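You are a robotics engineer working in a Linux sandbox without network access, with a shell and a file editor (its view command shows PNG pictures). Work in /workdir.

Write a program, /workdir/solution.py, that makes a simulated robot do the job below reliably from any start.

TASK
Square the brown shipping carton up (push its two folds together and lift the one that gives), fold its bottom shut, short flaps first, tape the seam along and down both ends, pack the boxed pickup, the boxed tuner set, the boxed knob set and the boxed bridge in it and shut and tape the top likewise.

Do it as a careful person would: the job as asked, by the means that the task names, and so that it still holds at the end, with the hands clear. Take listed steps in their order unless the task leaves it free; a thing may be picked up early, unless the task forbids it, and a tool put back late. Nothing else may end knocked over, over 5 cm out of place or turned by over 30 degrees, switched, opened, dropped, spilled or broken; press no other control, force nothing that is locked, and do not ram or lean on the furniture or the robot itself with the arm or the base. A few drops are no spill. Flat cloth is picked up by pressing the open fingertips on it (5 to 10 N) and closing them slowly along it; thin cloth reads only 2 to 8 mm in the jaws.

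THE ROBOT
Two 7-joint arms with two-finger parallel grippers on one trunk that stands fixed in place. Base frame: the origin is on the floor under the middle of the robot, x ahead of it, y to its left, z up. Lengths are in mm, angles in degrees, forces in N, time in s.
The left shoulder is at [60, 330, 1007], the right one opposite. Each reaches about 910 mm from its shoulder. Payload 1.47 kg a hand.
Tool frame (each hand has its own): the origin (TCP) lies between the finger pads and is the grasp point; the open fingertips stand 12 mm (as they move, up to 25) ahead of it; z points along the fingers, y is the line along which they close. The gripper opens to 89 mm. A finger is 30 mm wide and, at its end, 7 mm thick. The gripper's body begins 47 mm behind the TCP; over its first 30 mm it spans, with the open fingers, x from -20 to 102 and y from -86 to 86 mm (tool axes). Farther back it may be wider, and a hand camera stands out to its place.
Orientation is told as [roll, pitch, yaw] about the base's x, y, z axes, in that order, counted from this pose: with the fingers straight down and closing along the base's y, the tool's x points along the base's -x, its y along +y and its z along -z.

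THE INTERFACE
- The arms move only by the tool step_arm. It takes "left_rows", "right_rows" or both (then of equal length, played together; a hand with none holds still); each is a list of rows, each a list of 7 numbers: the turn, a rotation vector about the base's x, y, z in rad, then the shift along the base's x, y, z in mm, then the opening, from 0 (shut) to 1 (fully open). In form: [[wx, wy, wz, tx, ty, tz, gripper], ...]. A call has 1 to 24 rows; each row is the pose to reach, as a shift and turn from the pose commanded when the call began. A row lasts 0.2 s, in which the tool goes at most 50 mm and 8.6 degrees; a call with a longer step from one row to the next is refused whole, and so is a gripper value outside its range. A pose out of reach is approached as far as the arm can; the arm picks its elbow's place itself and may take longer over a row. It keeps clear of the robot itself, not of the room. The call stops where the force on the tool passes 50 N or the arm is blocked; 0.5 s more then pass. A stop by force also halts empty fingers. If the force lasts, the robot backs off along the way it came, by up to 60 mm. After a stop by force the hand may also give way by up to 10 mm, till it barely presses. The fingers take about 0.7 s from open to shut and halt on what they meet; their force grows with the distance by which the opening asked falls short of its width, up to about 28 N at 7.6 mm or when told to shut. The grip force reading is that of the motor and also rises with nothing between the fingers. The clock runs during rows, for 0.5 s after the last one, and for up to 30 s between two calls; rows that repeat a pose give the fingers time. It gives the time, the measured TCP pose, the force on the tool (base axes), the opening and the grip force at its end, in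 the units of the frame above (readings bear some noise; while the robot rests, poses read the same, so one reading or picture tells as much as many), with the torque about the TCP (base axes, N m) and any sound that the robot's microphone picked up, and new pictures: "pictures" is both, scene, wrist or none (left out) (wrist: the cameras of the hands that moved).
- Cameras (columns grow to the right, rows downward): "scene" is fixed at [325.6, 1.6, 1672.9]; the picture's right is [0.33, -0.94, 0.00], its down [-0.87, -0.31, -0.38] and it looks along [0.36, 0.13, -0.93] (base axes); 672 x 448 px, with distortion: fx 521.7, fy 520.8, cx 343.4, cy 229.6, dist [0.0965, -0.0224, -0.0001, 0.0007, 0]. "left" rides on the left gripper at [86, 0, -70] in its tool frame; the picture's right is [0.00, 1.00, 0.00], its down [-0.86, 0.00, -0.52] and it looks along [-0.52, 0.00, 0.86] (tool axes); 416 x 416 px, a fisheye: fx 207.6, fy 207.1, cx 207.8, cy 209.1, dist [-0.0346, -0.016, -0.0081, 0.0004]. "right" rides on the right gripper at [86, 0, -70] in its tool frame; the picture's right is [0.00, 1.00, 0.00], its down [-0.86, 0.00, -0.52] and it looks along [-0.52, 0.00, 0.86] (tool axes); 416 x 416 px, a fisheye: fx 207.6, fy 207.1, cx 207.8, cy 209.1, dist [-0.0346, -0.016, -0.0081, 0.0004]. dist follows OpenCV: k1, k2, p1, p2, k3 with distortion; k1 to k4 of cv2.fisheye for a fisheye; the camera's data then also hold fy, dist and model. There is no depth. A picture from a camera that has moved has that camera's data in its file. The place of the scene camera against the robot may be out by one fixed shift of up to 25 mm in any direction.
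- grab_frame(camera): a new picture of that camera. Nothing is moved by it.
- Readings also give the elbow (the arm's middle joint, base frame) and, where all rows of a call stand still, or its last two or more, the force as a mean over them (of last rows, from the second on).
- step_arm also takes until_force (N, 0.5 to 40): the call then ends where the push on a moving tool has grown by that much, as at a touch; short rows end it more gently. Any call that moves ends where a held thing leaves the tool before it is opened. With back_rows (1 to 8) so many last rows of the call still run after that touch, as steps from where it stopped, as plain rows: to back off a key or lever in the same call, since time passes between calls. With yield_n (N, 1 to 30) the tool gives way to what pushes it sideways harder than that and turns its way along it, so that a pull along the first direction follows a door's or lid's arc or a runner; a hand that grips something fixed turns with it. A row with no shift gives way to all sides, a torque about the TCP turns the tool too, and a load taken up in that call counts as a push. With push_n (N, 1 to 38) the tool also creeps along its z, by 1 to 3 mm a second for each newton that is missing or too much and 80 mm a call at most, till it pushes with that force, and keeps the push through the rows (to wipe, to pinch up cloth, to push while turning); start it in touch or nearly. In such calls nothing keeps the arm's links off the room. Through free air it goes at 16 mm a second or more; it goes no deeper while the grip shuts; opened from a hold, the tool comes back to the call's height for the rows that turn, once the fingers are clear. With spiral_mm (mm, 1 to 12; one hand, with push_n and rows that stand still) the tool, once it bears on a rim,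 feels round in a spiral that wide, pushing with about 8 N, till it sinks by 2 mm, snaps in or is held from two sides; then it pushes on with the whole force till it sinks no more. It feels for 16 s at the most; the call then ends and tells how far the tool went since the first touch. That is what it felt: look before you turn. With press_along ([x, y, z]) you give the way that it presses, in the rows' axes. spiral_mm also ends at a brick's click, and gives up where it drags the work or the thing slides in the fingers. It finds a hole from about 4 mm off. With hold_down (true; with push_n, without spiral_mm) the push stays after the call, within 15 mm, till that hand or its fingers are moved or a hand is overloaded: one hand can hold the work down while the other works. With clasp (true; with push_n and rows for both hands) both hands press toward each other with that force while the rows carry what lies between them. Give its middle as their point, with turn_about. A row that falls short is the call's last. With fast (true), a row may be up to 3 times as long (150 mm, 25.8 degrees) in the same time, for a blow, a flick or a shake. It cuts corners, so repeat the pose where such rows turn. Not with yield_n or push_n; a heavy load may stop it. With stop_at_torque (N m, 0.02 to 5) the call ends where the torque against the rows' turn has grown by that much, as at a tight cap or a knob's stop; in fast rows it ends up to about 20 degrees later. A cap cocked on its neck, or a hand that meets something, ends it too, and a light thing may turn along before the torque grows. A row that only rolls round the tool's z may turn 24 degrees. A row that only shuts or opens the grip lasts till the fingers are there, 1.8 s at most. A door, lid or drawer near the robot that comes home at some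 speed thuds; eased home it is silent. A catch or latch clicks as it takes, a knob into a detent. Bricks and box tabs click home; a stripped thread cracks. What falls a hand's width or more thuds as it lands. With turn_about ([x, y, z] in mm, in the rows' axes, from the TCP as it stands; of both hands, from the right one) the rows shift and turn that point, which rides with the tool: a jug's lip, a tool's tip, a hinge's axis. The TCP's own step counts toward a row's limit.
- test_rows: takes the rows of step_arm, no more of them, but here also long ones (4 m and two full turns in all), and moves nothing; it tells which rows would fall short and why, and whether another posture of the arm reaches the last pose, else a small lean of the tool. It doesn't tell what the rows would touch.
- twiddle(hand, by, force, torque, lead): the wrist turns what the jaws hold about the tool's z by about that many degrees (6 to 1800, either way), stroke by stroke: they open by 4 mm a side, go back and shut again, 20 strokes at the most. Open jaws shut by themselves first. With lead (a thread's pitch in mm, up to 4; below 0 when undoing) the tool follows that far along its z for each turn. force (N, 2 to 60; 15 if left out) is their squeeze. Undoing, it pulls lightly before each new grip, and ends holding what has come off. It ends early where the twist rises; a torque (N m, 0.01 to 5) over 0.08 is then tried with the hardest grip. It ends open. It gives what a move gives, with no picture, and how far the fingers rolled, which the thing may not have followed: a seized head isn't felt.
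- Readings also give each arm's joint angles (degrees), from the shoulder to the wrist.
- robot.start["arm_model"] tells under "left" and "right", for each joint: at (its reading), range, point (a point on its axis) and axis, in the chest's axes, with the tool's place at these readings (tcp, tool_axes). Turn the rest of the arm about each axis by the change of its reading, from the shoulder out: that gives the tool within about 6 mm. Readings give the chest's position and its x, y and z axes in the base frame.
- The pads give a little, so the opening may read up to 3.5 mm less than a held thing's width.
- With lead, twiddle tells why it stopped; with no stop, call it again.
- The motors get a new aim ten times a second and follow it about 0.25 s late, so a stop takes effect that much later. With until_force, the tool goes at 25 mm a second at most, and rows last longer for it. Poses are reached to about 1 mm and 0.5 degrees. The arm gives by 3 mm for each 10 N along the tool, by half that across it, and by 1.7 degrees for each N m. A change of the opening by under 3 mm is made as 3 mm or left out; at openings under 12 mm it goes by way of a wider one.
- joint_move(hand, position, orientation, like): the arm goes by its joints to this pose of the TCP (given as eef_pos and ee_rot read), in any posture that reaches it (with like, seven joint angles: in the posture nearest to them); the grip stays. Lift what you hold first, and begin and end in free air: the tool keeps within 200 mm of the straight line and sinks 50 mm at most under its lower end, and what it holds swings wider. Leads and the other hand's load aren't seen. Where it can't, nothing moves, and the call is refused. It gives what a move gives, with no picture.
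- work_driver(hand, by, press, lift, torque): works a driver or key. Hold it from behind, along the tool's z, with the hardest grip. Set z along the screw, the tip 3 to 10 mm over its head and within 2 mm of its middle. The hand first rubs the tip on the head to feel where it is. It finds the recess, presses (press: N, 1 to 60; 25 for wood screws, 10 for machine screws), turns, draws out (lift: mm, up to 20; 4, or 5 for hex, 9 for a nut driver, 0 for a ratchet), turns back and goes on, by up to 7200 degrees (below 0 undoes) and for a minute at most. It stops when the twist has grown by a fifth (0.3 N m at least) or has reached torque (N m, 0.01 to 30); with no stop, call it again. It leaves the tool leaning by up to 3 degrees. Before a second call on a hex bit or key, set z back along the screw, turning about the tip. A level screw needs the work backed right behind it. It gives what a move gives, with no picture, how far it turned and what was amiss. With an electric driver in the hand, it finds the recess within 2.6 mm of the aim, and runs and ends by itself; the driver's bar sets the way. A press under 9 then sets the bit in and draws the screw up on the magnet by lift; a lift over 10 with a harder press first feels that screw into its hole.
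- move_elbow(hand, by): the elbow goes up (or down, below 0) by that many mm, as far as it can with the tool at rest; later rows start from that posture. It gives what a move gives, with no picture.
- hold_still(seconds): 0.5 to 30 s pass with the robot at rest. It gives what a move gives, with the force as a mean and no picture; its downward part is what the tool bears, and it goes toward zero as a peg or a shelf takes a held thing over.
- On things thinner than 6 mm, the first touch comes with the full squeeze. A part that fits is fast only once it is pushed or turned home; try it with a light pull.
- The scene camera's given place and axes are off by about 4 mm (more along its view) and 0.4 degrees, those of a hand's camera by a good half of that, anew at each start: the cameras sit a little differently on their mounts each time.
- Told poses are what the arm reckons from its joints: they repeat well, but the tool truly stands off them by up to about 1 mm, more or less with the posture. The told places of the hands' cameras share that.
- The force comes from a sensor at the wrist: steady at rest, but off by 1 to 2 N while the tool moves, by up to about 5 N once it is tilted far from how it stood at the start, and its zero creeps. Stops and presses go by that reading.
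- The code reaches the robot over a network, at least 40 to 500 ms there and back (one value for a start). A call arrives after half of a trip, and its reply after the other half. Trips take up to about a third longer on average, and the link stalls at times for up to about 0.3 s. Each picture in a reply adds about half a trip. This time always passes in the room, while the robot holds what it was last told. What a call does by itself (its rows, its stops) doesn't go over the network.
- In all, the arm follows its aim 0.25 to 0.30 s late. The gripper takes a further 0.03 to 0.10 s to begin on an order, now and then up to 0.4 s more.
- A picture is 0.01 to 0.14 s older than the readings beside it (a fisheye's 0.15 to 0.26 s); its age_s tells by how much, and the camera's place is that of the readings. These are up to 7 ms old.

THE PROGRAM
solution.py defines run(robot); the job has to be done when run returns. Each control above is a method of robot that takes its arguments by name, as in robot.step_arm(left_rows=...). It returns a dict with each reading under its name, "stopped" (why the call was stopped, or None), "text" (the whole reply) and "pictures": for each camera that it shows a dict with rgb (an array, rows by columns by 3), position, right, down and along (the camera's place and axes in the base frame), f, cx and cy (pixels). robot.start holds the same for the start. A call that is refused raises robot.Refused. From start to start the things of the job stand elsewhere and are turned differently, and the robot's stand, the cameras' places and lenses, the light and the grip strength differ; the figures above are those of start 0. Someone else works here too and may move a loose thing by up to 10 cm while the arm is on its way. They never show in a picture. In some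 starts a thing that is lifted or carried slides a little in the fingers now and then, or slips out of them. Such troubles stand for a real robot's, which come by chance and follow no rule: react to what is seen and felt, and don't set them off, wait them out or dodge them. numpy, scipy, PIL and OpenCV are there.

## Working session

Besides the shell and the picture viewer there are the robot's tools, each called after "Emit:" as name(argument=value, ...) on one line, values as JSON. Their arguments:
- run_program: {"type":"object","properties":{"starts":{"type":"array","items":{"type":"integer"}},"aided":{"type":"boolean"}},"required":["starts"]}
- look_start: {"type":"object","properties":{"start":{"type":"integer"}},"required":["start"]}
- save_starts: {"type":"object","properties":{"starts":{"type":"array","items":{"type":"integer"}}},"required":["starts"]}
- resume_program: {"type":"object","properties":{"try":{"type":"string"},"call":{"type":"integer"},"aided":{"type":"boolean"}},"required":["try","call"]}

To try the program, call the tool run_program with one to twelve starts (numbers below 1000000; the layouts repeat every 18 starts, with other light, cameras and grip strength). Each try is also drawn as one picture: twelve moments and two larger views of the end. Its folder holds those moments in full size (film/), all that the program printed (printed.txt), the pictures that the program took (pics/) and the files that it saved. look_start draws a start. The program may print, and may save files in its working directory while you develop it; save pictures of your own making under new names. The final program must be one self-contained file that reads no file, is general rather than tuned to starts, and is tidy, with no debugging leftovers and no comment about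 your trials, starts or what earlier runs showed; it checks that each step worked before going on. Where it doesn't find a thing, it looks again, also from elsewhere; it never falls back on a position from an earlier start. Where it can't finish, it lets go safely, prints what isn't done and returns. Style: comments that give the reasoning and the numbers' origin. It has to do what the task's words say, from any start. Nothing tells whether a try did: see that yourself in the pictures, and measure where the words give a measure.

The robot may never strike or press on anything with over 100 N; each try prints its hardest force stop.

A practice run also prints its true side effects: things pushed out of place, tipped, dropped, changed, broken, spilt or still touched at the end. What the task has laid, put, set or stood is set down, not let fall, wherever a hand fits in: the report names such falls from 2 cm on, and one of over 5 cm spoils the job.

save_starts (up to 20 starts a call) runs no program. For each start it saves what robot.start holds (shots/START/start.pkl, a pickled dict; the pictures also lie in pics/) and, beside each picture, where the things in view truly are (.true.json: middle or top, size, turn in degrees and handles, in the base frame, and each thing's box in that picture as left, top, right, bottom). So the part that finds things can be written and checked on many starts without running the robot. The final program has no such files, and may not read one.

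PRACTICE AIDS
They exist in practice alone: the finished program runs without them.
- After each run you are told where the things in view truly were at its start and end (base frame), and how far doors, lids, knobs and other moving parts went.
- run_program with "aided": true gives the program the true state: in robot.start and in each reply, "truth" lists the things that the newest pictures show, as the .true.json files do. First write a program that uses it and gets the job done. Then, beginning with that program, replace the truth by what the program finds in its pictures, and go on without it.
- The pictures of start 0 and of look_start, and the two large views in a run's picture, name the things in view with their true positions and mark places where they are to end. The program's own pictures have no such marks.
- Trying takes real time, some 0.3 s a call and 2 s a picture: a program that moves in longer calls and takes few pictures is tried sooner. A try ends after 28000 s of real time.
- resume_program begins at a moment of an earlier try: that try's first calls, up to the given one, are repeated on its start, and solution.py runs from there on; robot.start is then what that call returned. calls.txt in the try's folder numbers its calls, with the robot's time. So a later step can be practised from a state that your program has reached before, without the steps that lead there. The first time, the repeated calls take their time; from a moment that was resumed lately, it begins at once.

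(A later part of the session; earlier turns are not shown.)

```bash
cd /workdir; cat src/p0_head.py
```

```text
"""Set up a shipping carton, tape its bottom, pack four boxes and tape its top.

Lengths are in mm, angles in degrees and forces in N, all in the base frame.
A carton's own axes are e (along the seam, away from the robot) and u (across
it, to the left). Sizes of the carton, the gun, the boxes and the hand were
measured on the things themselves; where they stand is always taken from
pictures.
"""
import itertools
import math
import re
from collections import namedtuple

import cv2
import numpy as np
from scipy import ndimage, optimize
from scipy.spatial.transform import Rotation

X, Y, Z = np.eye(3)
HANDS = {'left': 1, 'right': -1}        # the side of the robot that each is on
TABLE = 740.0

# The carton. Flaps hinge on the middle of the 3.5 mm board.
BOARD = 3.5
HALF_LONG, HALF_WIDE, HALF_HIGH = 108.75, 78.25, 50.5   # outside of the walls
LONG_HINGE, LONG_RISE, LONG_FLAP = 76.5, 51.0, 75.0
SHORT_HINGE, SHORT_RISE, SHORT_FLAP = 107.0, 47.0, 77.0
LID = LONG_RISE + BOARD / 2             # middle of the walls to a shut end
ON_FLAPS = TABLE + LONG_RISE + LONG_FLAP    # height of that middle, bottom up
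UPRIGHT = TABLE + LID                       # and standing on the taped bottom
FLOOR = TABLE + 7.5                         # two layers of flaps
FLAT_DEEP, FLAT_WIDE = 126.0, 180.0         # half sizes when it lies flat

# The boxes in the order of packing: size, and the end of the carton they go to.
# Two stacks of equal height (64 mm) leave the most room under the short flaps.
BOXES = {'pickup': ((90, 52, 36), -1), 'tuner set': ((100, 50, 34), 1),
         'knob set': ((75, 45, 30), 1), 'bridge': ((88, 48, 28), -1)}

# The gun, in the axes of the hand that holds it (x to its tip, y to the
# roller's side, z across it), from the grip just behind the roll.
GUN_HALF = 29.0
ROLLER, ROLLER_RADIUS = np.array([183.5, 33.5, 0.0]), 12.0
ROLL, ROLL_RADIUS = np.array([78.0, -26.0, 0.0]), 55.0
HANDLE_END, HANDLE_HALF = -112.0, 12.0


class Trouble(Exception):
    """A step didn't work; the message says what was seen or felt."""


# ------------------------------------------------------------------ geometry

def sin(degrees):
    return math.sin(math.radians(degrees))


def cos(degrees):
    return math.cos(math.radians(degrees))


def wrap(degrees, period=360):
    return (degrees + period / 2) % period - period / 2


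def bearing(v):
    return math.degrees(math.atan2(v[1], v[0]))


def norm(v):
    return float(np.linalg.norm(v))


def unit(v):
    return np.asarray(v, float) / norm(v)


def turn(axis, degrees):
    return Rotation.from_rotvec(unit(axis) * math.radians(degrees)).as_matrix()


def rotation_vector(R):
    return Rotation.from_matrix(R).as_rotvec()


def axes(z, x):
    """The orientation with this z axis and its x as near to `x` as can be."""
    z = unit(z)
    x = unit(x - z * (x @ z))
    return np.column_stack([x, np.cross(z, x), z])


class Place:
    """Where a thing stands on the table: its middle and its turn about z."""

    def __init__(self, x, y, z, yaw):
        self.c, self.yaw = np.array([x, y, z], float), float(yaw)
        self.e = np.array([cos(yaw), sin(yaw), 0.0])
        self.u = np.cross(Z, self.e)
        self.R = np.column_stack([self.e, self.u, Z])

    def __repr__(self):
        return '(%.0f, %.0f) turned %.0f' % (*self.c[:2], self.yaw)

    def at(self, e=0.0, u=0.0, z=0.0):
        return self.c + self.R @ (e, u, z)

    def raised(self, z):
        return Place(*self.c[:2], z, self.yaw)

    def towards(self, other, share):
        return Place(*(self.c + share * (other.c - self.c)), self.yaw + share * (other.yaw - self.yaw))

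    def off(self, other):
        """About how far its corners lie from those at the other place."""
        return norm((self.c - other.c)[:2]) + abs(wrap(self.yaw - other.yaw, 180))

    def gap(self, points, *half):
        """Least distance of the points from a block here (below 0: inside)."""
        over = np.abs((points - self.c) @ self.R)[:, :len(half)] - half
        outside = np.linalg.norm(np.maximum(over, 0), axis=1)
        return float((outside + np.minimum(over.max(axis=1), 0)).min())


# ------------------------------------------------------------------ the hand

Pose = namedtuple('Pose', 'p R grip', defaults=[None])     # grip None: as it is
JAWS = 89.0
PAD = 15.0      # half the width of a finger


def tip_length(grip):
    """The fingertips swing forward as the jaws close."""
    return float(np.interp(grip, [0, 0.35, 0.7, 1], [25, 24.5, 21.5, 12]))


def leaning(camera_side, lean=0.0, up=Z):
    """Fingers against `up`, the wrist leaning over to the camera's side."""
    side = unit(camera_side)
    return axes(-cos(lean) * up - sin(lean) * side, side)


def tips(point, R, grip, edge=0.0):
    """The fingers' ends at `point`; `edge` picks a place across their width."""
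    return Pose(point - R @ (edge, 0, tip_length(grip)), R, grip)


def touching(point, normal, R, grip):
    """The foremost edge of the fingers on the plane through `point`."""
    ahead = PAD * abs(normal @ R[:, 0]) + (JAWS / 2 * grip + 7) * abs(normal @ R[:, 1])
    return tips(point + ahead * normal, R, grip)


def shifted(pose, by, grip=None):
    return Pose(pose.p + by, pose.R, pose.grip if grip is None else grip)


def hand_outline(pose):
    """Points on the outside of the hand and the wrist."""
    w = pose.grip * JAWS
    rings = [(15, w / 2 + 7, tip_length(pose.grip)), (15, w / 2 + 13, -15), (8, 52 + 0.42 * w, -50),
             (30, 54, -50), (34, 54, -105), (37, 54, -160), (42, 42, -205), (48, 48, -250)]
    points = [(i * x, j * y, z) for x, y, z in rings for i in (-1, 0, 1) for j in (-1, 0, 1)]
    camera = itertools.product((75, 110), (-13, 13), (-63, -97))
    plug = itertools.product((-58,), (-15, 15), (-80, -118))
    return pose.p + np.array([*points, *camera, *plug]) @ pose.R.T


def from_shoulder(hand, point):
    return point - (60, 330 * HANDS[hand], 1007)


def stretch(hand, pose):
    """Distance from the shoulder to the wrist; the straight arm makes 649.

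    The wrist lies 247 behind the TCP and 76 to the side, which the arm turns
    to the shoulder (both from the arm's model).
    """
    z = pose.R[:, 2]
    v = from_shoulder(hand, pose.p - 247 * z)
    return math.hypot(v @ z, norm(np.cross(v, z)) - 76)


def within_reach(hand, pose):
    """The pose, drawn towards the shoulder as far as the reach needs."""
    home = -unit(from_shoulder(hand, pose.p) * (1, 1, 0))
    while stretch(hand, pose) > 632:
        pose = shifted(pose, 5 * home)
    return pose


def posture(hand, pose):
    """The joint angles that give a pose with the elbow straight up.

    From the arm's model: upper arm and forearm are 297.7 and 351.2 long and
    cranked by 10.2 and 12.7 degrees. The side to which the wrist's offset points
    depends on the forearm's direction, so a few rounds are needed.
    """
    side, x, z = HANDS[hand], pose.R[:, 0], pose.R[:, 2]
    flange = from_shoulder(hand, pose.p - 247 * z)
    forearm = unit(flange) - 0.7 * Z
    for _ in range(4):
        offset = unit(forearm - z * (forearm @ z))
        wrist = flange - 76 * offset
        reach, out = min(max(norm(wrist), 60), 648), unit(wrist * (1, 1, 0))
        at_shoulder, at_wrist = (math.degrees(math.acos((a * a + reach ** 2 - b * b) / (2 * a * reach)))
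                                 for a, b in ((297.7, 351.2), (351.2, 297.7)))
        shoulder = bearing((wrist[2], wrist @ out)) - at_shoulder - 10.2
        elbow = at_shoulder + at_wrist + 22.9
        forearm = sin(shoulder + elbow) * out + cos(shoulder + elbow) * Z
    across = np.array([-out[1], out[0], 0])
    under = cos(shoulder + elbow) * out - sin(shoulder + elbow) * Z
    return [-side * bearing(out), shoulder, 0, elbow, -side * bearing((z @ under, z @ across)),
            math.degrees(math.acos(np.clip(forearm @ z, -1, 1))), side * bearing((x @ offset, pose.R[:, 1] @ offset))]


def strain(hand, pose):
    """Degrees by which a pose comes near the joints' limits or the wrist's singularity."""
    _, shoulder, _, elbow, roll, bend, spin = posture(hand, pose)
    return sum(max(0, over) for over in (-50 - shoulder, elbow - 168, abs(roll) - 155, 16 - bend, abs(spin) - 160,
                                         (stretch(hand, pose) - 610) / 2))


def twist(hand, pose):
    """The camera's side seen from the shoulder: the last joint's angle (limit 175)."""
    return wrap(bearing(pose.R[:, 0]) - bearing(from_shoulder(hand, pose.p)))


class Arms:
    """Turns lists of poses into rows, and keeps track of what was commanded."""

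    def __init__(self, robot):
        self.robot, self.now = robot, robot.start
        self.heard = ''
        self.holding = dict.fromkeys(HANDS)
        self.sent = {h: Pose(*self.pose(h)[:2], min(1.0, self.width(h) / JAWS)) for h in HANDS}
        self.aim = dict(self.sent)      # differs from `sent` only after a stop

    def pose(self, hand):
        turned = Rotation.from_euler('xyz', self.now[hand + '_ee_rot'], degrees=True).as_matrix()
        return Pose(np.array(self.now[hand + '_eef_pos'], float), turned @ np.diag([-1.0, 1.0, -1.0]))

    def force(self, hand):
        return np.array(self.now[hand + '_ft_force'], float)

    def width(self, hand):
        return self.now[hand + '_grip_width']

    def _rows(self, ways, mm, degrees):
        """Even steps along the ways; both hands reach each of their poses together."""
        last = {h: self.sent[h] for h in ways}
        rows = []
        for i in range(max(map(len, ways.values()))):
            goal = {h: way[min(i, len(way) - 1)] for h, way in ways.items()}
            goal = {h: Pose(g.p, g.R, last[h].grip if g.grip is None else g.grip) for h, g in goal.items()}
            spin = {h: rotation_vector(goal[h].R @ last[h].R.T) for h in ways}
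            count = max(1, *(math.ceil(max(norm(goal[h].p - last[h].p) / mm,
                                           math.degrees(norm(spin[h])) / degrees)) for h in ways))
            for share in np.arange(1, count + 1) / count:
                rows.append({h: Pose(last[h].p + share * (goal[h].p - last[h].p),
                                     Rotation.from_rotvec(share * spin[h]).as_matrix() @ last[h].R,
                                     goal[h].grip) for h in ways})
            last = goal
        return rows

    def _send(self, rows, until):
        args = {h + '_rows': [[*map(float, rotation_vector(row[h].R @ self.sent[h].R.T)),
                               *map(float, row[h].p - self.sent[h].p), float(row[h].grip)]
                              for row in rows] for h in rows[0]}
        if until:
            args['until_force'] = until
        before = {h: self.pose(h) for h in HANDS}
        self.now = self.robot.step_arm(**args)
        self.heard += ' '.join(re.findall(r'heard:.*', self.now['text']))
        stopped = self.now['stopped']
        row = re.search(r'row (\d+)', stopped or '')
        done = min(int(row.group(1)), len(rows)) if row else len(rows)
        for h, pose in rows[done - 1].items():
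            self.sent[h] = self.aim[h] = pose
        if stopped:
            # A stop sets the command of both hands to where they then were.
            for h in HANDS:
                there = self.pose(h) if h in rows[0] else before[h]
                self.sent[h] = Pose(there.p, there.R, self.sent[h].grip)
                if h in rows[0]:
                    self.aim[h] = self.sent[h]
        return stopped, done

    def move(self, mm=40, degrees=8, until=None, **ways):
        """Move the named hands through their poses, `mm` and `degrees` a row.

        With `until`, a push of that many N ends the move; tells if it did.
        """
        ways = {h: [way] if isinstance(way, Pose) else way for h, way in ways.items()}
        self.heard = ''
        rows = self._rows(ways, mm, degrees)
        while rows:
            stopped, done = self._send(rows[:24], until)
            if stopped:
                self._restore([h for h in HANDS if h not in ways])
                if until and 'as was asked' in stopped:
                    return True
                if 'left the tool' not in stopped:
                    raise Trouble(stopped)
                # That stop also comes when an empty hand just ends a push.
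                for h in ways:
                    if self.holding[h] and h + ' hand' in stopped:
                        raise Trouble('the %s left the %s hand' % (self.holding[h], h))
                rows = self._rows({h: [row[h] for row in rows[done - 1:]] for h in ways}, max(mm, 10), degrees)
            else:
                self._check_reached(ways)
                rows = rows[done:]
        return False

    def _restore(self, hands):
        """Give a hand that was bearing on something its push back after a stop."""
        for h in hands:
            if norm(self.aim[h].p - self.sent[h].p) > 1.5:
                self._send(self._rows({h: [self.aim[h]]}, 10, 4), None)

    def _check_reached(self, hands):
        for h in hands:
            pose = self.pose(h)
            # The arm gives by 0.6 mm for each N at the most.
            if norm(pose.p - self.sent[h].p) > 5 + 0.9 * norm(self.force(h)):
                self.sent[h] = self.aim[h] = Pose(pose.p, pose.R, self.sent[h].grip)
                raise Trouble('the %s hand fell short of its pose' % h)

    def both(self, way, **options):
        """Move both hands alike; `way` gives the poses for side 1 (left) or -1."""
        return self.move(**{h: way(side) for h, side in HANDS.items()}, **options)

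    def grip(self, hand, grip):
        self.move(**{hand: shifted(self.aim[hand], 0, grip)})

    def swing(self, hand, goal):
        """The way to `goal` within reach, turning the wrist round the side that its joint allows."""
        start, way = self.aim[hand], []
        turned = twist(hand, goal) - twist(hand, start)
        count = math.ceil(max(abs(turned) / 31, norm(goal.p - start.p) / 155))
        for share in np.arange(1, count) / max(count, 1):
            p = start.p + share * (goal.p - start.p)
            heading = twist(hand, start) + share * turned + bearing(from_shoulder(hand, p))
            z = start.R[:, 2] + share * (goal.R[:, 2] - start.R[:, 2])
            way.append(within_reach(hand, Pose(p, axes(z, turn(Z, heading) @ X), goal.grip)))
        return way + [goal]

    def elbow_up(self, hand):
        """Undo the drift of the posture, which rows alone let grow, at the pose held."""
        pose = self.aim[hand]
        if np.abs(np.subtract(self.now[hand + '_joint angles'], posture(hand, pose))).max() > 25:
            self.joint_move(hand, pose)

    def joint_move(self, hand, pose):
        angles = Rotation.from_matrix(pose.R @ np.diag([-1.0, 1.0, -1.0])).as_euler('xyz', degrees=True)
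        self.now = self.robot.joint_move(hand=hand, position=pose.p.tolist(), orientation=angles.tolist(),
                                         like=[float(a) for a in posture(hand, pose)])
        self.sent[hand] = self.aim[hand] = Pose(*self.pose(hand)[:2], self.sent[hand].grip)
```

```bash
cd /workdir; cat src/p1_truth.py src/p2_plan.py
```

```text
# ---- dev only: eyes that use the truth, but take the pictures that real eyes would
import json
CN = 'brown shipping carton'


class Eyes:
    def __init__(self, robot, arms):
        self.robot, self.arms = robot, arms
        self.T = {}
        self.note(robot.start)
        self.ends = ('bottom', 'top')

    def note(self, o):
        tr = o.get('truth') or []
        if isinstance(tr, dict): tr = tr.get('things', [])
        for t in tr: self.T[t['name']] = t
        return tr

    def snap(self, tag, hands=HANDS, scene=False):
        for cam in list(hands) + ['scene'] * scene:
            o = self.robot.grab_frame(camera=cam); tr = self.note(o); c = o['pictures'][cam]
            self.n = getattr(self, 'n', 0) + 1
            open('views.jsonl', 'a').write(json.dumps(dict(tag=tag, cam=cam, position=list(map(float, c['position'])), truth=tr,
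                now={k: v for k, v in self.arms.now.items() if k.startswith(('left_', 'right_', 'time'))})) + '\n')

    def angles(self):
        return ' '.join(f"{n[22:].replace(' flap','').replace('bottom','B').replace('top','T').replace(' wall','W').replace(' ','')}={t['now']:.0f}"
                        for n, t in sorted(self.T.items()) if n.startswith(CN) and 'now' in t and abs(t['now']) >= 1.5 and 'back wall' not in n and 'right wall' not in n)

    def flat(self, tag=''):
        self.snap('flat' + tag)
        t = self.T[CN + ' back wall']; v = -unit(t['axis']); u = np.cross(Z, v); c = np.array(t['pivot']) + 180 * u
        m = 1 if v[0] > 0 else -1
        return Place(c[0], c[1], TABLE, bearing(m * v)), m

    def gun(self, prior=None, snap=True):
        if snap: self.snap('gun', ['right'])
        t = self.T['red tape gun']; yaw = t['yaw']
        return Place(*(np.array(t['centre']) + turn(Z, yaw) @ (-42, -17, 0))[:2], TABLE + GUN_HALF, yaw)

    def box(self, name, prior=None, hands=()):
        self.snap('box ' + name, hands)
        t = self.T['boxed ' + name]
        return Place(*t['centre'], t['yaw'])

    def bench(self):
        coil = self.T['wound copper coil']['centre']
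        return Bench((coil[0] - 265, coil[1] - 175), max(765, coil[0] - 265 + 455, *(block_outline(self.box(n), *BOXES[n][0][:2])[:, 0].max() + 15 for n in BOXES)), self.gun(snap=False), {n: self.box(n) for n in BOXES})

    def carton(self, prior, tag='', hands=HANDS):
        self.snap('carton ' + tag, hands)
        r = self.T[CN]; yaw = wrap(r['yaw'], 180); P = Place(0, 0, 0, yaw)
        ins = np.array(self.T[CN + ' inside']['top']); rc = np.array(r['centre'])
        c = rc + 76.5 * np.sign((ins - rc) @ P.u) * P.u
        W = [self.T[CN + ' ' + n + ' wall']['centre'] for n in ('left', 'right') if CN + ' ' + n + ' wall' in self.T]
        if len(W) == 2 and norm(np.mean(W, axis=0) - c) < 15: c = np.mean(W, axis=0)
        place = Place(c[0], c[1], prior.c[2], yaw); end = 'bottom' if prior.c[2] > 830 else 'top'
        F = {}
        for n in ('left', 'right', 'front', 'back'):
            t = self.T.get(f'{CN} {n} {end} flap')
            if t:
                d = (np.array(t['pivot']) - place.c) @ place.R
                F[('far' if d[0] > 0 else 'near') if abs(d[0]) > abs(d[1]) else ('left' if d[1] > 0 else 'right')] = t['now']
        print('  CARTON', tag, place, 'z', rc[2], 'tilt', r['tilt'], self.angles())
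        return place, {k: F.get(k, 0) for k in ('near', 'far', 'left', 'right')}

    def held_box(self, hand, name):
        t = self.T['boxed ' + name]; p, R = self.arms.pose(hand)[:2]
        C = R.T @ (np.array(t['centre']) - p)
        print('  HELD', name, C.round(1), t['tilt'])
        return BOXES[name][0][0] / 2 - C[0]

    def remember_gun(self):
        self.snap('gun held 0', ['right'])

    def gun_seat(self):
        self.snap('gun held', ['right'])
        t = self.T['red tape gun']; p, R = self.arms.pose('right')[:2]
        C = R.T @ (np.array(t['centre']) - p); H = R.T @ (np.array(t['handles'][0]) - p)
        d = math.degrees(math.atan2((C - H)[2], (C - H)[0])); Rg = turn(Y, -d); pg = C - Rg @ (42, C[1], 0)
        print('  SEAT', pg.round(1), round(d, 1))
        return Pose(pg, Rg)


_send = Arms._send
def _logged(self, rows, until):
    try:
        return _send(self, rows, until)
    finally:
        import sys
        f = sys._getframe(1)
        while f.f_code.co_name in ('move', 'both', 'grip', 'through', '_restore', '<lambda>'): f = f.f_back
        o = self.now; j = lambda v, n=0: ' '.join(f'{x:.{n}f}' for x in v)
        s = f"{o['time']:.1f} {f.f_code.co_name}:{f.f_lineno}"
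        for h in rows[0]: s += f" |{h[0]} {j(o[h + '_eef_pos'])} F {j(o[h + '_ft_force'], 1)} w{o[h + '_grip_width']:.0f}/{o[h + '_grip_force']:.0f} q {j(o[h + '_joint angles'])}"
        open('moves.txt', 'a').write(s + ' ' + str(o.get('heard') or '') + ' ' + (o['stopped'] or '')[:75] + '\n')
Arms._send = _logged


# ------------------------------------------------------------------ planning

def block_outline(place, long, wide):
    """Points round a block's footprint."""
    steps = np.linspace(-0.5, 0.5, 7)
    return np.array([place.at(a * long, b * wide) for a in steps for b in steps if 0.5 in (abs(a), abs(b))])


def gun_outline(gun):
    """Points round the gun as it lies: handle, roll and head (u is the roll's side)."""
    handle = [(e, u) for e in np.linspace(HANDLE_END, 20, 8) for u in (-HANDLE_HALF, HANDLE_HALF)]
    roll = [(ROLL[0] + ROLL_RADIUS * cos(a), -ROLL[1] + ROLL_RADIUS * sin(a)) for a in range(0, 360, 20)]
    head = [(140, 15), (175, 0), (195, -33), (183, -46), (140, -25)]
    return np.array([gun.at(e, u) for e, u in handle + roll + head])


def off_middle(name):
    """How far from its middle a box is held, so that its end leads the hand to the wall."""
    return HAND_BACK - BOXES[name][0][0] / 2


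def packing_pose(carton):
    """The most that packing asks of an arm: a box above the flaps at the far end."""
    return entry_pose(stack_pose(carton, 'tuner set', FLOOR, 14), FLOOR)


def cheapest(places, quick, slow):
    """The place with the least sum of two costs; the slow one is only worked out where it can matter."""
    best, least = None, math.inf
    for cost, place in sorted(((quick(place), place) for place in places), key=lambda pair: pair[0]):
        if cost >= least:
            break
        cost += slow(place)
        if cost < least:
            best, least = place, cost
    return best


class Bench:
    """What stands on the table, as last seen."""

    def __init__(self, mat, back, gun, boxes):
        self.front, self.left = mat     # the mat's near and left edge: the room to work in
        self.back = back                # x of the foot of the leaflet behind it
        self.gun, self.boxes = gun, boxes

    def box_outlines(self, but=None):
        return [block_outline(place, *BOXES[name][0][:2]) for name, place in self.boxes.items() if name != but]

    def squaring_place(self, flat, mirror, goal):
        """The nearest place where the fingers have room at both folds."""
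        outlines = [gun_outline(self.gun), *self.box_outlines()]

        def crowding(place):
            corners = block_outline(place, 2 * HALF_HIGH, 2 * FLAT_WIDE + 80)
            total = 0.02 * place.off(flat) + 4 * (place.off(flat) > 1)
            total += max(0, 3 - flat.towards(place, 0.5).gap(outlines[0], FLAT_DEEP, FLAT_WIDE))
            for outline in outlines:
                # A finger stands 8 mm off its fold and is 30 wide; the pair spans 90.
                room = min(place.gap(outline, FLAT_DEEP, FLAT_WIDE), place.gap(outline, 45, FLAT_WIDE + 40))
                total += float(np.interp(room, [-200, 3, 6, 20], [410, 6, 2, 0]))
            total += max(0, self.front + 20 - corners[:, 0].min())      # flaps may overhang, walls not
            total += 0.3 * max(0, corners[:, 1].max() - self.left - 100)
            return total + 0.5 * max(0, abs(place.yaw + 5) - 15)

        def awkwardness(place):
            total = sum(strain(hand, beside_fold(place, side, 120)) for hand, side in HANDS.items())
            return 0.3 * (total + pitches(*(lying_place(place, mirror), goal)[::mirror])[0])

        return cheapest((Place(flat.c[0] + dx, flat.c[1] + dy, TABLE, flat.yaw + turned)
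                         for dx in range(-120, 41, 10) for dy in range(-90, 91, 10)
                         for turned in (0, -20, -10, -5, 5, 10, 20)), crowding, awkwardness)

    def standing_places(self, z):
        places = (Place(x, y, z, yaw) for x in range(360, 601, 10) for y in range(-160, 201, 10)
                  for yaw in (-18, -12, -6, 0))
        return [place for place in places if place.c[0] > self.front + 90 and place.c[1] < self.left]

    def taping_place(self, z, now=None):
        """Where the gun reaches both ends of the carton; it stays where it is `now` if that will do."""
        gun, boxes = gun_outline(self.gun), self.box_outlines()

        def crowding(place):
            total = max(0, 95 - place.gap(gun, HALF_LONG, HALF_WIDE))
            for box in boxes:
                gap = place.gap(box, HALF_LONG, HALF_WIDE)
                total += max(0, 30 - gap) + 0.05 * max(0, 75 - gap)
            total += max(0, self.front + HALF_LONG - place.c[0]) + max(0, place.c[0] + 255 - self.back)
            total += max(0, place.c[1] + 60 - self.left) - 4 * (place is now)
            return total + 0.01 * abs(place.c[1] - 30) + 0.01 * abs(place.c[0] - 500) + 0.1 * abs(place.yaw + 6)

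        def awkwardness(place):
            rollers = ((HALF_LONG + 25, LID + 12, FAR_PITCH), (-HALF_LONG - 12, LID + 12, NEAR_PITCH),
                       (-HALF_LONG - 12, LID - 50, NEAR_PITCH), (-HALF_LONG - 32, LID + 50, 55))
            total = sum(strain('right', gun_pose(place.at(e, 0, up), place.e, pitch)) for e, up, pitch in rollers) / 2
            total += strain('left', holding_pose(place, 50))
            if self.boxes:
                total += pitches(place, place)[0] + sum(strain(hand, packing_pose(place)) for hand in HANDS)
            return 0.3 * total

        return cheapest(self.standing_places(z) + ([now] if now else []), crowding, awkwardness)

    def packing_place(self, name, carton):
        """Where to slide the carton so that a box can be fetched, or None."""
        gun, boxes = gun_outline(self.gun), np.vstack(self.box_outlines())
        box = self.boxes[name].c[None]

        def cost(place):
            return 0.2 * place.off(carton) - min(230, place.gap(box, HALF_LONG, HALF_WIDE))

        free = (place for place in sorted(self.standing_places(UPRIGHT), key=cost)
                if place.gap(gun, HALF_LONG, HALF_WIDE) > 50
                and min(carton.towards(place, k / 5).gap(boxes, HALF_LONG, HALF_WIDE) for k in range(1, 6)) > 8)
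        return next((place for place in itertools.islice(free, 0, 200, 20) if self.way_to(name, place)), None)

    def way_to(self, name, carton):
        """(hand, pose, None) to grasp a box, (hand, pose, last pose) to slide it first, or None."""
        grasp = self.pick(name, self.boxes[name], carton)
        if grasp and grasp[0] > 4:
            return (*grasp[1:], None)
        return self.pull(name, carton)

    def hand_room(self, pose, carton, but):
        """How far the hand stays from all but the box that it goes for."""
        points = hand_outline(pose)
        gaps = [carton.raised(TABLE).gap(points, HALF_LONG + 3, HALF_WIDE + 3, LID + LONG_RISE + LONG_FLAP),
                Place(*self.gun.at(42, 18), self.gun.yaw).gap(points, 154, 63, GUN_HALF),
                (self.back + 0.2 * (points[:, 2] - TABLE) - points[:, 0]).min()]
        for name, place in self.boxes.items():
            if name != but:
                gaps.append(place.gap(points, *np.array(BOXES[name][0]) / 2))
        return min(gaps)

    def pick(self, name, box, carton):
        """(room, hand, pose) of the best grasp across the box, or None.

        The hand may lean by 12 degrees at most: more, and the higher finger
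        misses the box's side, or the box hangs askew in the carton.
        """
        long, wide, high = BOXES[name][0]
        best = None
        for hand, side, lean in itertools.product(HANDS, (1, -1), (0, 6, 12)):
            home = -unit(from_shoulder(hand, box.c) * (1, 1, 0))
            R = turn(np.cross(Z, home), lean) @ leaning(side * box.e)
            pose = tips(box.at(side * off_middle(name), 0, high / 2 - GRIP_DEPTH), R, wide / JAWS)
            pose = Pose(pose.p, R, (wide + 20) / JAWS)
            if stretch(hand, pose) < 634 and abs(twist(hand, pose)) < 165 and stretch(hand, packing_pose(carton)) < 638:
                room = self.hand_room(pose, carton, name)
                merit = min(room, 20) - 0.3 * lean - 0.005 * stretch(hand, pose)
                if best is None or merit > best[0]:
                    best = merit, room, hand, pose
        return best and best[1:]

    def pull(self, name, carton):
        """(hand, first pose, last pose) to slide a box to where it can be grasped, or None."""
        box = self.boxes[name]
        long, wide, high = BOXES[name][0]
        others = np.vstack([gun_outline(self.gun), block_outline(carton, 2 * HALF_LONG, 2 * HALF_WIDE),
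                            *self.box_outlines(but=name)])
        goals = []
        for far, way in itertools.product(range(30, 211, 30), range(0, 360, 20)):
            goal = Place(*(box.c + far * (turn(Z, way) @ X)), box.yaw)
            tight = min(box.towards(goal, share).gap(others, long / 2, wide / 2) for share in (0.25, 0.5, 0.75, 1))
            inside = self.front + 50 < goal.c[0] and goal.c[1] < max(box.c[1], self.left + 40)
            grasp = inside and self.pick(name, goal, carton)
            if grasp and grasp[0] > 6:
                goals.append((0.1 * far - min(grasp[0], 20) + 2 * max(0, 6 - tight), goal))
        for _, goal in sorted(goals, key=lambda g: g[0])[:12]:
            ways = []
            for hand, lean, heading in itertools.product(HANDS, (0, 15, 25, 35, 45), range(-135, 136, 45)):
                home = -unit(from_shoulder(hand, box.c) * (1, 1, 0))
                R = turn(np.cross(Z, home), lean) @ leaning(turn(Z, heading) @ -home)
                poses = [touching(place.at(z=high / 2), Z, R, 0.0) for place in (box, goal)]
                if max(stretch(hand, pose) for pose in poses) < 632:
                    room = min(self.hand_room(pose, carton, name) for pose in poses)
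                    ways.append((min(room, 25) - 0.2 * lean - 0.02 * abs(heading), room, hand, poses))
            if ways:
                _, room, hand, poses = max(ways, key=lambda w: w[0])
                if room > 5:
                    return (hand, *poses)
        return None
```

```bash
cd /workdir; cat src/p3_steps.py
```

```text
# ------------------------------------------------------------------ the carton

def press(arms, hand, normal, force, free, stiffness, limit=12.0):
    """Go on against a surface until it pushes back with about `force`.

    `free` is the force read in free air. Tells how far the hand had to go.
    """
    gone = 0.0
    for _ in range(6):
        missing = force - (arms.force(hand) - free) @ normal
        if abs(missing) < 0.25 * force:
            return gone
        step = float(np.clip(missing / stiffness, -4, 4))
        gone += step
        if abs(gone) > limit:
            break
        arms.move(**{hand: shifted(arms.aim[hand], -step * normal)})
    raise Trouble('the %s hand does not feel the surface where it was seen' % hand)


def on_top(flat, side, height):
    return tips(flat.at(0, 110 * side, height), leaning(side * flat.u), 0.7)


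def beside_fold(flat, side, height):
    return tips(flat.at(0, (FLAT_WIDE + 8) * side, height), leaning(side * flat.u), 0.7, -PAD)


def slide_flat(arms, flat, goal):
    """Press on the flat carton's walls and take it along: pads grip twice as well as the table."""
    # Along the line in which they close, the fingers give and creep by about 10 mm.
    goal = Place(*(goal.c + np.clip((goal.c - flat.c) @ flat.e, -10, 10) * flat.e), goal.yaw)
    free = {h: arms.force(h) for h in HANDS}
    arms.both(lambda s: on_top(flat, s, 2 * BOARD), mm=6)
    for h in HANDS:
        press(arms, h, Z, 7, free[h], 3)
    height = {side: arms.aim[h].p[2] - tip_length(0.7) - TABLE for h, side in HANDS.items()}
    arms.both(lambda s: [on_top(flat.towards(goal, k / 4), s, height[s]) for k in range(1, 5)], mm=10, degrees=2)
    arms.both(lambda s: on_top(goal, s, 60), mm=15)


def clasp(place, pitch, half, lean=35):
    """Fingertips on both long walls, `half` from the middle, the hands pitched about u."""
    def pose(side):
        out = side * place.u
        R = leaning(out, lean, up=cos(pitch) * Z + sin(pitch) * place.e)
        return tips(place.c + half * out, R, 0.7, edge=-PAD)
    return pose


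SQUEEZE = HALF_WIDE - 5     # the arms' give makes 5 mm about 10 N, ten times the carton's weight
TURN_HEIGHT = TABLE + 175   # the flaps' corners swing 165 round the middle of the walls


def pitches(back_at, ahead_at):
    """(strain, pitch back, pitch ahead) for a quarter turn between two places.

    Pitched back too far, a hand comes in line with its forearm; pitched ahead
    too far, it is out of reach.
    """
    def cost(back):
        return sum(strain(hand, clasp(place, pitch, SQUEEZE)(side)) for hand, side in HANDS.items()
                   for place, pitch in ((back_at, back), (ahead_at, back + 90))) + 0.01 * abs(back + 25)
    return min((cost(back), back, back + 90) for back in range(-50, -4, 5))


def lying_place(flat, mirror):
    """Where squaring up leaves the carton, on a short wall."""
    return Place(*flat.at(0, 25 * mirror, HALF_LONG), flat.yaw)


def quarter_turn(arms, start, goal, first, last):
    """Clasp the carton at `start`, lift it, pitch it and set it down at `goal`."""
    def through(steps, **speed):
        arms.both(lambda s: [clasp(*step)(s) for step in steps], **speed)

    through([(start, first, SQUEEZE)], mm=4)
    carried = [(start.towards(goal, k / 15).raised(TURN_HEIGHT + 30 * sin(12 * k)), first + (last - first) * k / 15,
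                SQUEEZE) for k in range(16)]
    through(carried + [(goal.raised(goal.c[2] + 12), last, SQUEEZE)], mm=20)
    down = goal.raised(goal.c[2] - 3)
    through([(down, last, SQUEEZE)], mm=4)
    through([(down, last, HALF_WIDE + 6), (down, last, HALF_WIDE + 25)], mm=7)


def square_up(arms, flat, mirror, goal):
    """Open the flat carton to a tube and stand it at `goal`, bottom up.

    `mirror` is 1 where the short panel on top lies to the left, else -1.
    The carton is a four-bar linkage. Pushed together, both folds rise round the
    crease beneath. Its creases keep only about 0.6 of a bend, so they are bent
    on to 135 degrees before the tube is rolled on to a short wall.
    """
    u = mirror * flat.u

    def folds(opened, tilt, squeeze, sink, long_lean, short_lean, shift):
        crease = flat.c + (shift - 30) * u + 3 * Z
        give = 3 * min(1, opened / 60) - squeeze
        long = crease + 210 * (cos(tilt) * u + sin(tilt) * Z) + give * u
        short = crease + 150 * (sin(opened - tilt) * Z - cos(opened - tilt) * u) - give * u
        long[2] = max(long[2] - sink / 3, TABLE + 2)
        short[2] = max(short[2] - sink, TABLE + 2 + 2 * PAD * sin(short_lean))
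        return {mirror: tips(long, leaning(u, long_lean), 0.7, -PAD),
                -mirror: tips(short, leaning(-u, short_lean), 0.7, -PAD)}

    def through(stages, **speed):
        arms.both(lambda s: [folds(*stage)[s] for stage in stages], **speed)

    if arms.both(lambda s: beside_fold(flat, s, 2), mm=5, until=6):
        raise Trouble('a finger came down on something beside the folds')
    # Lying flat, the linkage is near its dead point. It starts to give, slowly, at
    # about 25 N once the folds are free to rise; 21 mm a side make 33 N.
    through([(0, 0, 21, 0, 0, 0, 0)], mm=5)
    flat_span = norm(arms.pose('left').p - arms.pose('right').p)
    through([(opened, opened * 5 / 12, 21, 0, 0, 0, 0) for opened in (3, 6, 6, 6, 6, 6, 8, 10, 12, 12, 12, 15, 18)])
    for squeeze in (17, 24, 28):
        through([(24, 10, squeeze, 0, 0, 0, 0)] * 4)
        if norm(arms.pose('left').p - arms.pose('right').p) < flat_span - 5:    # 8 mm at 24 degrees
            break
    else:
        through([(0, 0, 10, 0, 0, 0, 0), (0, 0, -8, 0, 0, 0, 0)], mm=6)
        raise Trouble('the folds did not give')
    through([(30, 12.5, 10, 3, 0, 0, 0), (36, 15, 5, 6, 0, 0, 0),
             (42, 18, 3, 7, 0, 0, 0), (60, 26, 2, 8, 4, 4, 15), (75, 33, 2, 9, 8, 8, 30), (90, 41, 2, 10, 12, 12, 50),
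             (105, 50, 2, 10, 12, 12, 70), (120, 59, 2, 10, 12, 12, 90), (135, 68, 2, 10, 12, 12, 110),
             (137, 69, 2, 10, 12, 12, 110)], mm=20, degrees=4)
    through([(135, 76, 2, 10, 12, 22, 120), (126, 82, 2, 10, 12, 28, 125), (116, 87, 2, 10, 12, 32, 130)],
            mm=20, degrees=4)
    through([(108, 89, 2, 10, 12, 32, 130), (100, 90, 2, 10, 12, 32, 130), (95, 90, 2, 10, 12, 32, 130)],
            mm=20, degrees=4)
    # It would sag the way it came, so the hand on that side stays while the other moves up.
    free = 'right' if mirror == 1 else 'left'
    arms.move(mm=4, **{free: shifted(arms.aim[free], -25 * u)})
    lying = lying_place(flat, mirror)
    first, last = pitches(*(lying, goal)[::mirror])[1:][::mirror]
    steps = [(60, 0.2, 82, 100), (40, 0.45, 81, 100), (20, 0.7, 80, 95), (0, 1, 80, 90)]
    arms.both(lambda s: [clasp(lying.raised(lying.c[2] + up), share * first, guard if s == mirror else other)(s)
                         for up, share, guard, other in steps], mm=20, degrees=5)
    quarter_turn(arms, lying, goal, first, last)


def turn_over(arms, carton, goal):
    """Two quarter turns, holding the walls 20 mm from their middle towards the open top.

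    That keeps the hands above the gun and the boxes when the carton stands low.
    """
    _, last, first = pitches(goal, carton)
    lying = Place(*goal.at(-30)[:2], TABLE + HALF_LONG, goal.yaw)
    for start, end in ((carton.raised(ON_FLAPS - 20), lying), (lying, goal.raised(UPRIGHT + 20))):
        arms.both(lambda s: [clasp(start.raised(start.c[2] + 70), 20, HALF_WIDE + 40)(s),
                             clasp(start, first, HALF_WIDE + 12)(s)], mm=25)
        quarter_turn(arms, start, end, first, last)


def slide_carton(arms, carton, goal):
    """Clasp the upright carton and slide it over the table."""
    start, end = carton.raised(UPRIGHT + 20), goal.raised(UPRIGHT + 20)
    arms.both(lambda s: [clasp(start.raised(UPRIGHT + 170), 0, HALF_WIDE + 40)(s),
                         clasp(start, 0, HALF_WIDE + 12)(s)], mm=25)
    arms.both(clasp(start, 0, SQUEEZE), mm=4)
    arms.both(lambda s: [clasp(start.towards(end, k / 3), 0, SQUEEZE)(s) for k in (1, 2, 3)], mm=12, degrees=3)
    arms.both(lambda s: [clasp(end, 0, HALF_WIDE + off)(s) for off in (6, 25)], mm=7)


def on_flap(carton, out, hinge, rise_, angle, along):
    """A point on the outside of a flap bent in by `angle`, and the normal there."""
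    normal = cos(angle) * out + sin(angle) * Z
    point = carton.c + hinge * out + rise_ * Z + along * (cos(angle) * Z - sin(angle) * out)
    return point + BOARD / 2 * normal, normal


def fold_short_flaps(arms, carton, starts, deepest):
    """Bend in one short flap and then the other, the free hand backing the light carton.

    They keep about half of a bend, so they go well past flat.
    """
    # The far end goes to the nearer arm. Both lean back, for reach and to miss each other.
    hands = {1: 'left', -1: 'right'} if carton.c[1] > 0 else {1: 'right', -1: 'left'}
    folding = {1: leaning(carton.e, -15), -1: leaning(carton.e, -25)}
    backing = {1: leaning(carton.e, -8), -1: leaning(carton.e, -45)}

    def flap(end, angle, along, off=0):
        point, normal = on_flap(carton, end * carton.e, SHORT_HINGE, SHORT_RISE, angle, along)
        return touching(point + off * normal, normal, folding[end], 0.0)

    def wall(end, off, up=0):
        return touching(carton.at(end * (HALF_LONG + off), 0, 30 + up), end * carton.e, backing[end], 0.0)

    def aside(end, pose):
        return shifted(pose, 110 * HANDS[hands[end]] * carton.u)

    def fold(end):
        start = starts[end]
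        way = [flap(end, a, 62) for a in np.linspace(start, max(60, start), 8)]
        arms.move(mm=12, **{hands[end]: way})
        # From here on the push is mostly downward. The way back follows the same arc,
        # because going straight up would drag the carton along.
        way = [flap(end, a, 62 - (a - 60) / 10) for a in np.linspace(max(60, start), deepest, 8)]
        arms.move(mm=12, **{hands[end]: way + way[-1:] * 3, hands[-end]: wall(-end, 30)})
        arms.move(mm=20, **{hands[end]: way[::-2] + [flap(end, 40, 62), flap(end, 10, 80, 10)]})

    first = flap(1, starts[1], 62, 18)
    arms.move(**{hands[1]: [aside(1, flap(1, 0, 115, 20)), shifted(first, 25 * Z), first],
                 hands[-1]: [aside(-1, wall(-1, 50, 130)), wall(-1, 30, 30), wall(-1, 12)]})
    arms.move(mm=6, **{hands[-1]: wall(-1, 1)})
    fold(1)
    arms.move(mm=25, **{hands[1]: [wall(1, 18, 50), wall(1, 12)],
                        hands[-1]: [flap(-1, 0, 40, 35), flap(-1, starts[-1], 62, 15)]})
    arms.move(mm=6, **{hands[1]: wall(1, 2)})
    fold(-1)
    arms.move(**{hands[end]: aside(end, flap(end, 0, 115, 20)) for end in (1, -1)})


def fold_long_flaps(arms, carton, starts):
    """Crease the long flaps one after the other while the short ones are held down."""
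    def edge(side, angle, up):
        point, _ = on_flap(carton, side * carton.u, LONG_HINGE, LONG_RISE, angle, LONG_FLAP)
        return tips(point + up * Z, leaning(side * carton.u, 15 + max(0, angle) * 2 / 3), 0.7, edge=-4)

    def face(side, angle, along, off=0):
        point, normal = on_flap(carton, side * carton.u, LONG_HINGE, LONG_RISE, angle, along)
        return touching(point + off * normal, normal, leaning(side * carton.u, 45), 0.7)

    def crease(hand, start):
        # Pushed on its face, the flap would shove the light carton away. Pressed
        # on its top edge, it folds with little push to the side.
        side = HANDS[hand]
        angles = np.linspace(start, max(45, start), 12)
        arms.move(mm=12, **{hand: [edge(side, start, 6)] + [edge(side, angle, -3.5) for angle in angles]})
        arms.move(mm=12, **{hand: [face(side, *step) for step in ((55, 66), (65, 60), (75, 56), (85, 54), (95, 54))]})

    def over_short_flaps(height):
        return tips(carton.at(0, 32, SHORT_RISE + height), leaning(carton.u), 1.0)

    arms.move(left=[over_short_flaps(130), over_short_flaps(60)],
              right=[edge(-1, starts[1], 60), edge(-1, starts[1], 20)])
    arms.move(mm=10, left=over_short_flaps(2))
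    crease('right', starts[1])
    # The right flap now holds the short ones, and the right hand the carton.
    arms.move(left=[over_short_flaps(115), edge(1, starts[0], 40), edge(1, starts[0], 20)])
    crease('left', starts[0])
    arms.both(lambda s: [face(s, angle, 54) for angle in (75, 60, 45, 30)] + [face(s, 20, 90, 50)], mm=20)


def holding_pose(carton, height):
    """A finger over each long flap at the near end, 30 mm from the seam.

    The hand leans away to the near left, which leaves the far half to the gun.
    """
    return tips(carton.at(-57, 0, LID + height), leaning(turn(Z, 129) @ carton.e, 45), 1.0, edge=PAD)


def hold_shut(arms, carton):
    """The left hand holds both long flaps down."""
    above = holding_pose(carton, 70)
    # Leaning sideways first keeps the hand out of line with its forearm, where the wrist is singular.
    arms.move(left=[Pose(above.p + 40 * Z, leaning(carton.u, 45)), above])
    free = arms.force('left')
    arms.move(mm=10, left=holding_pose(carton, -4))
    press(arms, 'left', Z, 11, free, 2)


# ------------------------------------------------------------------ the gun

# The gun's pitch: the angle from the seam ahead of it (towards the robot) up to
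# its handle. The blade meets the surface under the roller from 47 degrees on
# where the roller runs down a wall, so it passes the near wall at less.
FAR_PITCH, NEAR_PITCH = 102, 35


def gun_pose(roller, e, pitch):
    """The pose of a gun that stands on edge with its roller's middle at `roller`."""
    x = cos(pitch) * e - sin(pitch) * Z
    R = axes(np.cross(Z, e), x)
    return Pose(roller - R @ ROLLER, R)


class Gun:
    """The tape gun in the right hand."""

    def __init__(self, arms, eyes, place):
        self.arms, self.eyes, self.place = arms, eyes, place
        self.lying = Pose(place.c, leaning(place.e))
        self.seat = Pose(2 * Z, np.eye(3))      # the gun's pose in the tool frame

    def hand(self, pose):
        R = pose.R @ self.seat.R.T
        return Pose(pose.p - R @ self.seat.p, R)

    def move(self, poses, **speed):
        self.arms.move(right=[self.hand(pose) for pose in poses], **speed)

    def rolling_up(self):
        """From lying to upright. Lifted flat, its weight would swing it down in the
        jaws, so it is first rolled up on the table over the rim of its roller."""
        pivot = self.place.at(0, -ROLLER[1] - ROLLER_RADIUS, -GUN_HALF - 2)
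        rolled = [Pose(pivot + turn(self.place.e, a) @ (self.lying.p - pivot), turn(self.place.e, a) @ self.lying.R)
                  for a in (5, 15, 25, 35, 45, 55, 70)]
        return rolled[:-1] + [Pose(rolled[-2].p + 30 * Z, rolled[-1].R),
                              gun_pose(self.place.at(150, -10, 90), self.place.e, 30)]

    def take(self):
        arms = self.arms
        grasp = shifted(self.hand(self.lying), 0, 0.55)
        arms.move(right=shifted(grasp, 55 * Z))
        self.eyes.snap('gun low', ['right'])
        if arms.move(mm=5, until=6, right=grasp):
            raise Trouble('the fingers came down on the gun')
        arms.grip('right', 0.0)
        if abs(arms.width('right') - 2 * HANDLE_HALF + 2) > 3:
            arms.grip('right', 0.55)
            raise Trouble('the jaws did not find the handle')
        arms.holding['right'] = 'gun'
        self.eyes.remember_gun()
        self.move(self.rolling_up(), mm=25, degrees=5)

    def put_back(self):
        self.seat = self.eyes.gun_seat()
        way = self.rolling_up()[::-1]
        self.move([shifted(way[0], 60 * Z), way[0]])
        self.move(way[1:] + [self.lying], mm=20, degrees=5)
        self.arms.holding['right'] = None
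        self.arms.grip('right', 0.55)
        self.arms.move(right=shifted(self.arms.aim['right'], 120 * Z))

    def tape(self, carton):
        """One strip: up the far wall, along the seam, down the near wall, cut."""
        arms, e = self.arms, carton.e
        error = np.zeros(3)     # what the roller felt: where the carton is, against where it was seen

        def roller(along, up, pitch, facing, force):
            """The roller on the carton at (along, up), where its surface is turned by
            `facing` from the far wall's (0) over the top's (90) to the near wall's (180)."""
            normal = cos(facing) * e + sin(facing) * Z
            pose = gun_pose(carton.at(along, 0, up) + ROLLER_RADIUS * normal + error, e, pitch)
            # Arm and grip give at the roller: 1.6 N/mm along the gun and 0.59 across
            # it, and the gun's own weight lowers it by up to 3 mm.
            x, y = pose.R[:, 0], pose.R[:, 1]
            return shifted(pose, -force * (x * (normal @ x) / 1.6 + y * (normal @ y) / 0.59) - 3 * cos(pitch) * y)

        def feel(facing, pitch, force):
            normal = cos(facing) * e + sin(facing) * Z
            across = sin(pitch + facing) ** 2
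            error[:] -= normal * press(arms, 'right', normal, force, free, 1 / (across / 0.59 + (1 - across) / 1.6))

        top, foot = LID, LID - 50
        self.move([gun_pose(carton.at(150, -120, top + 10), e, 75), gun_pose(carton.at(140, -20, top), e, 95)],
                  mm=30, degrees=6)
        self.seat = self.eyes.gun_seat()
        self.move([roller(HALF_LONG + 14, foot, FAR_PITCH, 0, 0)], mm=20)
        free = arms.force('right')
        self.move([roller(HALF_LONG, foot, FAR_PITCH, 0, 4.5)], mm=4)
        feel(0, FAR_PITCH, 4.5)
        self.move([roller(HALF_LONG, top - 8, 100, 0, 4.5)], mm=8)
        print('  far wall', arms.heard)
        self.move([roller(HALF_LONG, top - 2, 100, 0, 4.5)]
                  + [roller(HALF_LONG - 1, top, 100 - f / 3, f, 4.5 + f / 45) for f in range(15, 91, 15)]
                  + [roller(35, top, 64, 90, 6.5)], mm=8, degrees=4)
        if 'rip' not in arms.heard:
            raise Trouble('no tape came off the roll')
        feel(90, 64, 6.5)
        # The tape now holds the flaps. The left hand makes way for the gun and then
        # holds the carton behind it, on the seam, so that the roller can't turn it.
        held = arms.aim['left']
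        R = leaning(carton.u, 30)

        def behind(aside, height):
            return touching(carton.at(50, aside, top + height), Z, R, 0.6)

        arms.move(left=[shifted(held, 40 * Z + 20 * carton.u), shifted(held, 50 * Z + 110 * carton.u), behind(130, 50)])
        self.move([roller(-30, top, 52, 90, 6), roller(-90, top, 42, 90, 5.5)], mm=10, degrees=4)
        arms.move(left=[behind(8, 30), behind(8, 12)])
        unloaded = arms.force('left')
        arms.move(mm=5, left=behind(8, -6))
        press(arms, 'left', Z, 15, unloaded, 2.5)
        feel(90, 42, 5.5)
        self.move([roller(1 - HALF_LONG, top, 40 - (f - 90) / 18, f, 5) for f in range(90, 181, 15)]
                  + [roller(-HALF_LONG, top - 10, NEAR_PITCH, 180, 5)], mm=5, degrees=4)
        feel(180, NEAR_PITCH, 5)
        self.move([roller(-HALF_LONG, foot, NEAR_PITCH, 180, 5)], mm=6)
        for pitch in (48, 55, 60, 65):
            self.move([roller(-HALF_LONG, foot, pitch, 180, 5)], degrees=3)
            if 'snap' in arms.heard:
                break
        else:
            raise Trouble('the blade did not cut the tape')
        self.move([roller(-HALF_LONG - 20, foot, 55, 180, 0)], mm=6)
        self.move([roller(-HALF_LONG - 20, top + 50, 55, 180, 0), gun_pose(carton.at(20, -190, top + 70), e, 45)], mm=30)
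        arms.move(left=behind(60, 80))


# ------------------------------------------------------------------ the boxes

GRIP_DEPTH = 15     # the knuckles of a hand that sets a box on the floor are then level with the hinges
HAND_BACK = 60      # a box's end sticks out this far behind the fingers, just beyond the hand's back
INSIDE_LONG = HALF_LONG - BOARD
CARRY_HEIGHT = 1000.0


def slide_box(arms, hand, first, last):
    """Press on a box's top and take it along."""
    free = arms.force(hand)
    arms.move(mm=5, **{hand: shifted(first, -2 * Z)})
    press(arms, hand, Z, 6, free, 2.2)
    arms.move(mm=12, **{hand: shifted(arms.aim[hand], last.p - first.p)})
    arms.move(**{hand: [shifted(last, 20 * Z), over(hand, last)]})


def over(hand, pose, height=CARRY_HEIGHT):
    return within_reach(hand, shifted(pose, (height - pose.p[2]) * Z))


def grasp_box(arms, hand, name, grasp):
    wide = BOXES[name][0][1]
    if arms.move(mm=5, until=5, **{hand: grasp}):
        raise Trouble('the fingers came down on the ' + name)
    arms.grip(hand, (wide - 4) / JAWS)
    if arms.now[hand + '_grip_force'] < 8 or abs(arms.width(hand) - wide) > 3:
        arms.grip(hand, grasp.grip)
        raise Trouble('the jaws did not find the ' + name)
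    arms.holding[hand] = name
    lifted = Pose(grasp.p, grasp.R)
    arms.move(mm=25, **{hand: [shifted(lifted, 60 * Z), over(hand, lifted)]})


def stack_pose(carton, name, level, gap, back=HAND_BACK):
    """The hand's pose that sets a box on `level`, `gap` from its end wall.

    The camera is over the carton's middle. Between the rigid walls the knuckles
    let the jaws open to 54 mm, and to 57 with the hand 14 degrees askew, which
    the 52 mm pickup needs to come free.
    """
    (long, wide, high), end = BOXES[name]
    skew = 14 if wide > 51 else 0
    point = carton.at(end * (INSIDE_LONG - gap - back * cos(skew) - wide / 2 * sin(skew)))
    point[2] = level + high - GRIP_DEPTH
    R = leaning(turn(Z, skew) @ (-end * carton.e))
    return Pose(tips(point, R, wide / JAWS).p, R)


def entry_pose(seat, level):
    """Over the seat, with the box 12 mm above the open flaps."""
    return shifted(seat, (UPRIGHT + LONG_RISE + LONG_FLAP + 12 - level) * Z)


def set_box(arms, hand, name, carton, level, back):
    """Lower the box until it is borne, and let go."""
    wide = BOXES[name][0][1]
    clear = stack_pose(carton, name, level, 14, back)
    # The two lower boxes leave 10 mm between them only if each lies against its end
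    # wall. So each is moved up to the wall, which at worst pushes the carton a little.
    seat = stack_pose(carton, name, level, -2 if level < FLOOR + 10 else 5, back)
    arms.move(mm=20, **{hand: entry_pose(clear, level)})
    if not arms.move(mm=8, until=6, **{hand: shifted(clear, max(FLOOR + 50 - level, 15) * Z)}):
        arms.move(mm=5, **{hand: shifted(seat, max(FLOOR + 46 - level, 12) * Z)})
        arms.move(mm=5, until=6, **{hand: shifted(seat, -12 * Z)})
    short = arms.pose(hand).p[2] - seat.p[2]
    if short > 14:
        arms.move(mm=15, **{hand: entry_pose(arms.aim[hand], level + short)})
        raise Trouble('the %s met something %.0f mm over its place' % (name, short))
    arms.holding[hand] = None
    arms.grip(hand, (wide + 3.3) / JAWS)
    arms.move(mm=8, **{hand: shifted(arms.aim[hand], 24 * Z)})
    # Once the fingers are over the box they shut, which draws the knuckles in from the flaps.
    arms.grip(hand, 0.3)
    if arms.width(hand) > wide - 5:
        arms.holding[hand] = name
        raise Trouble('the %s came up with the fingers' % name)
    arms.move(mm=20, **{hand: [shifted(arms.aim[hand], 14 * -BOXES[name][1] * carton.e + 20 * Z), over(hand, clear)]})
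```

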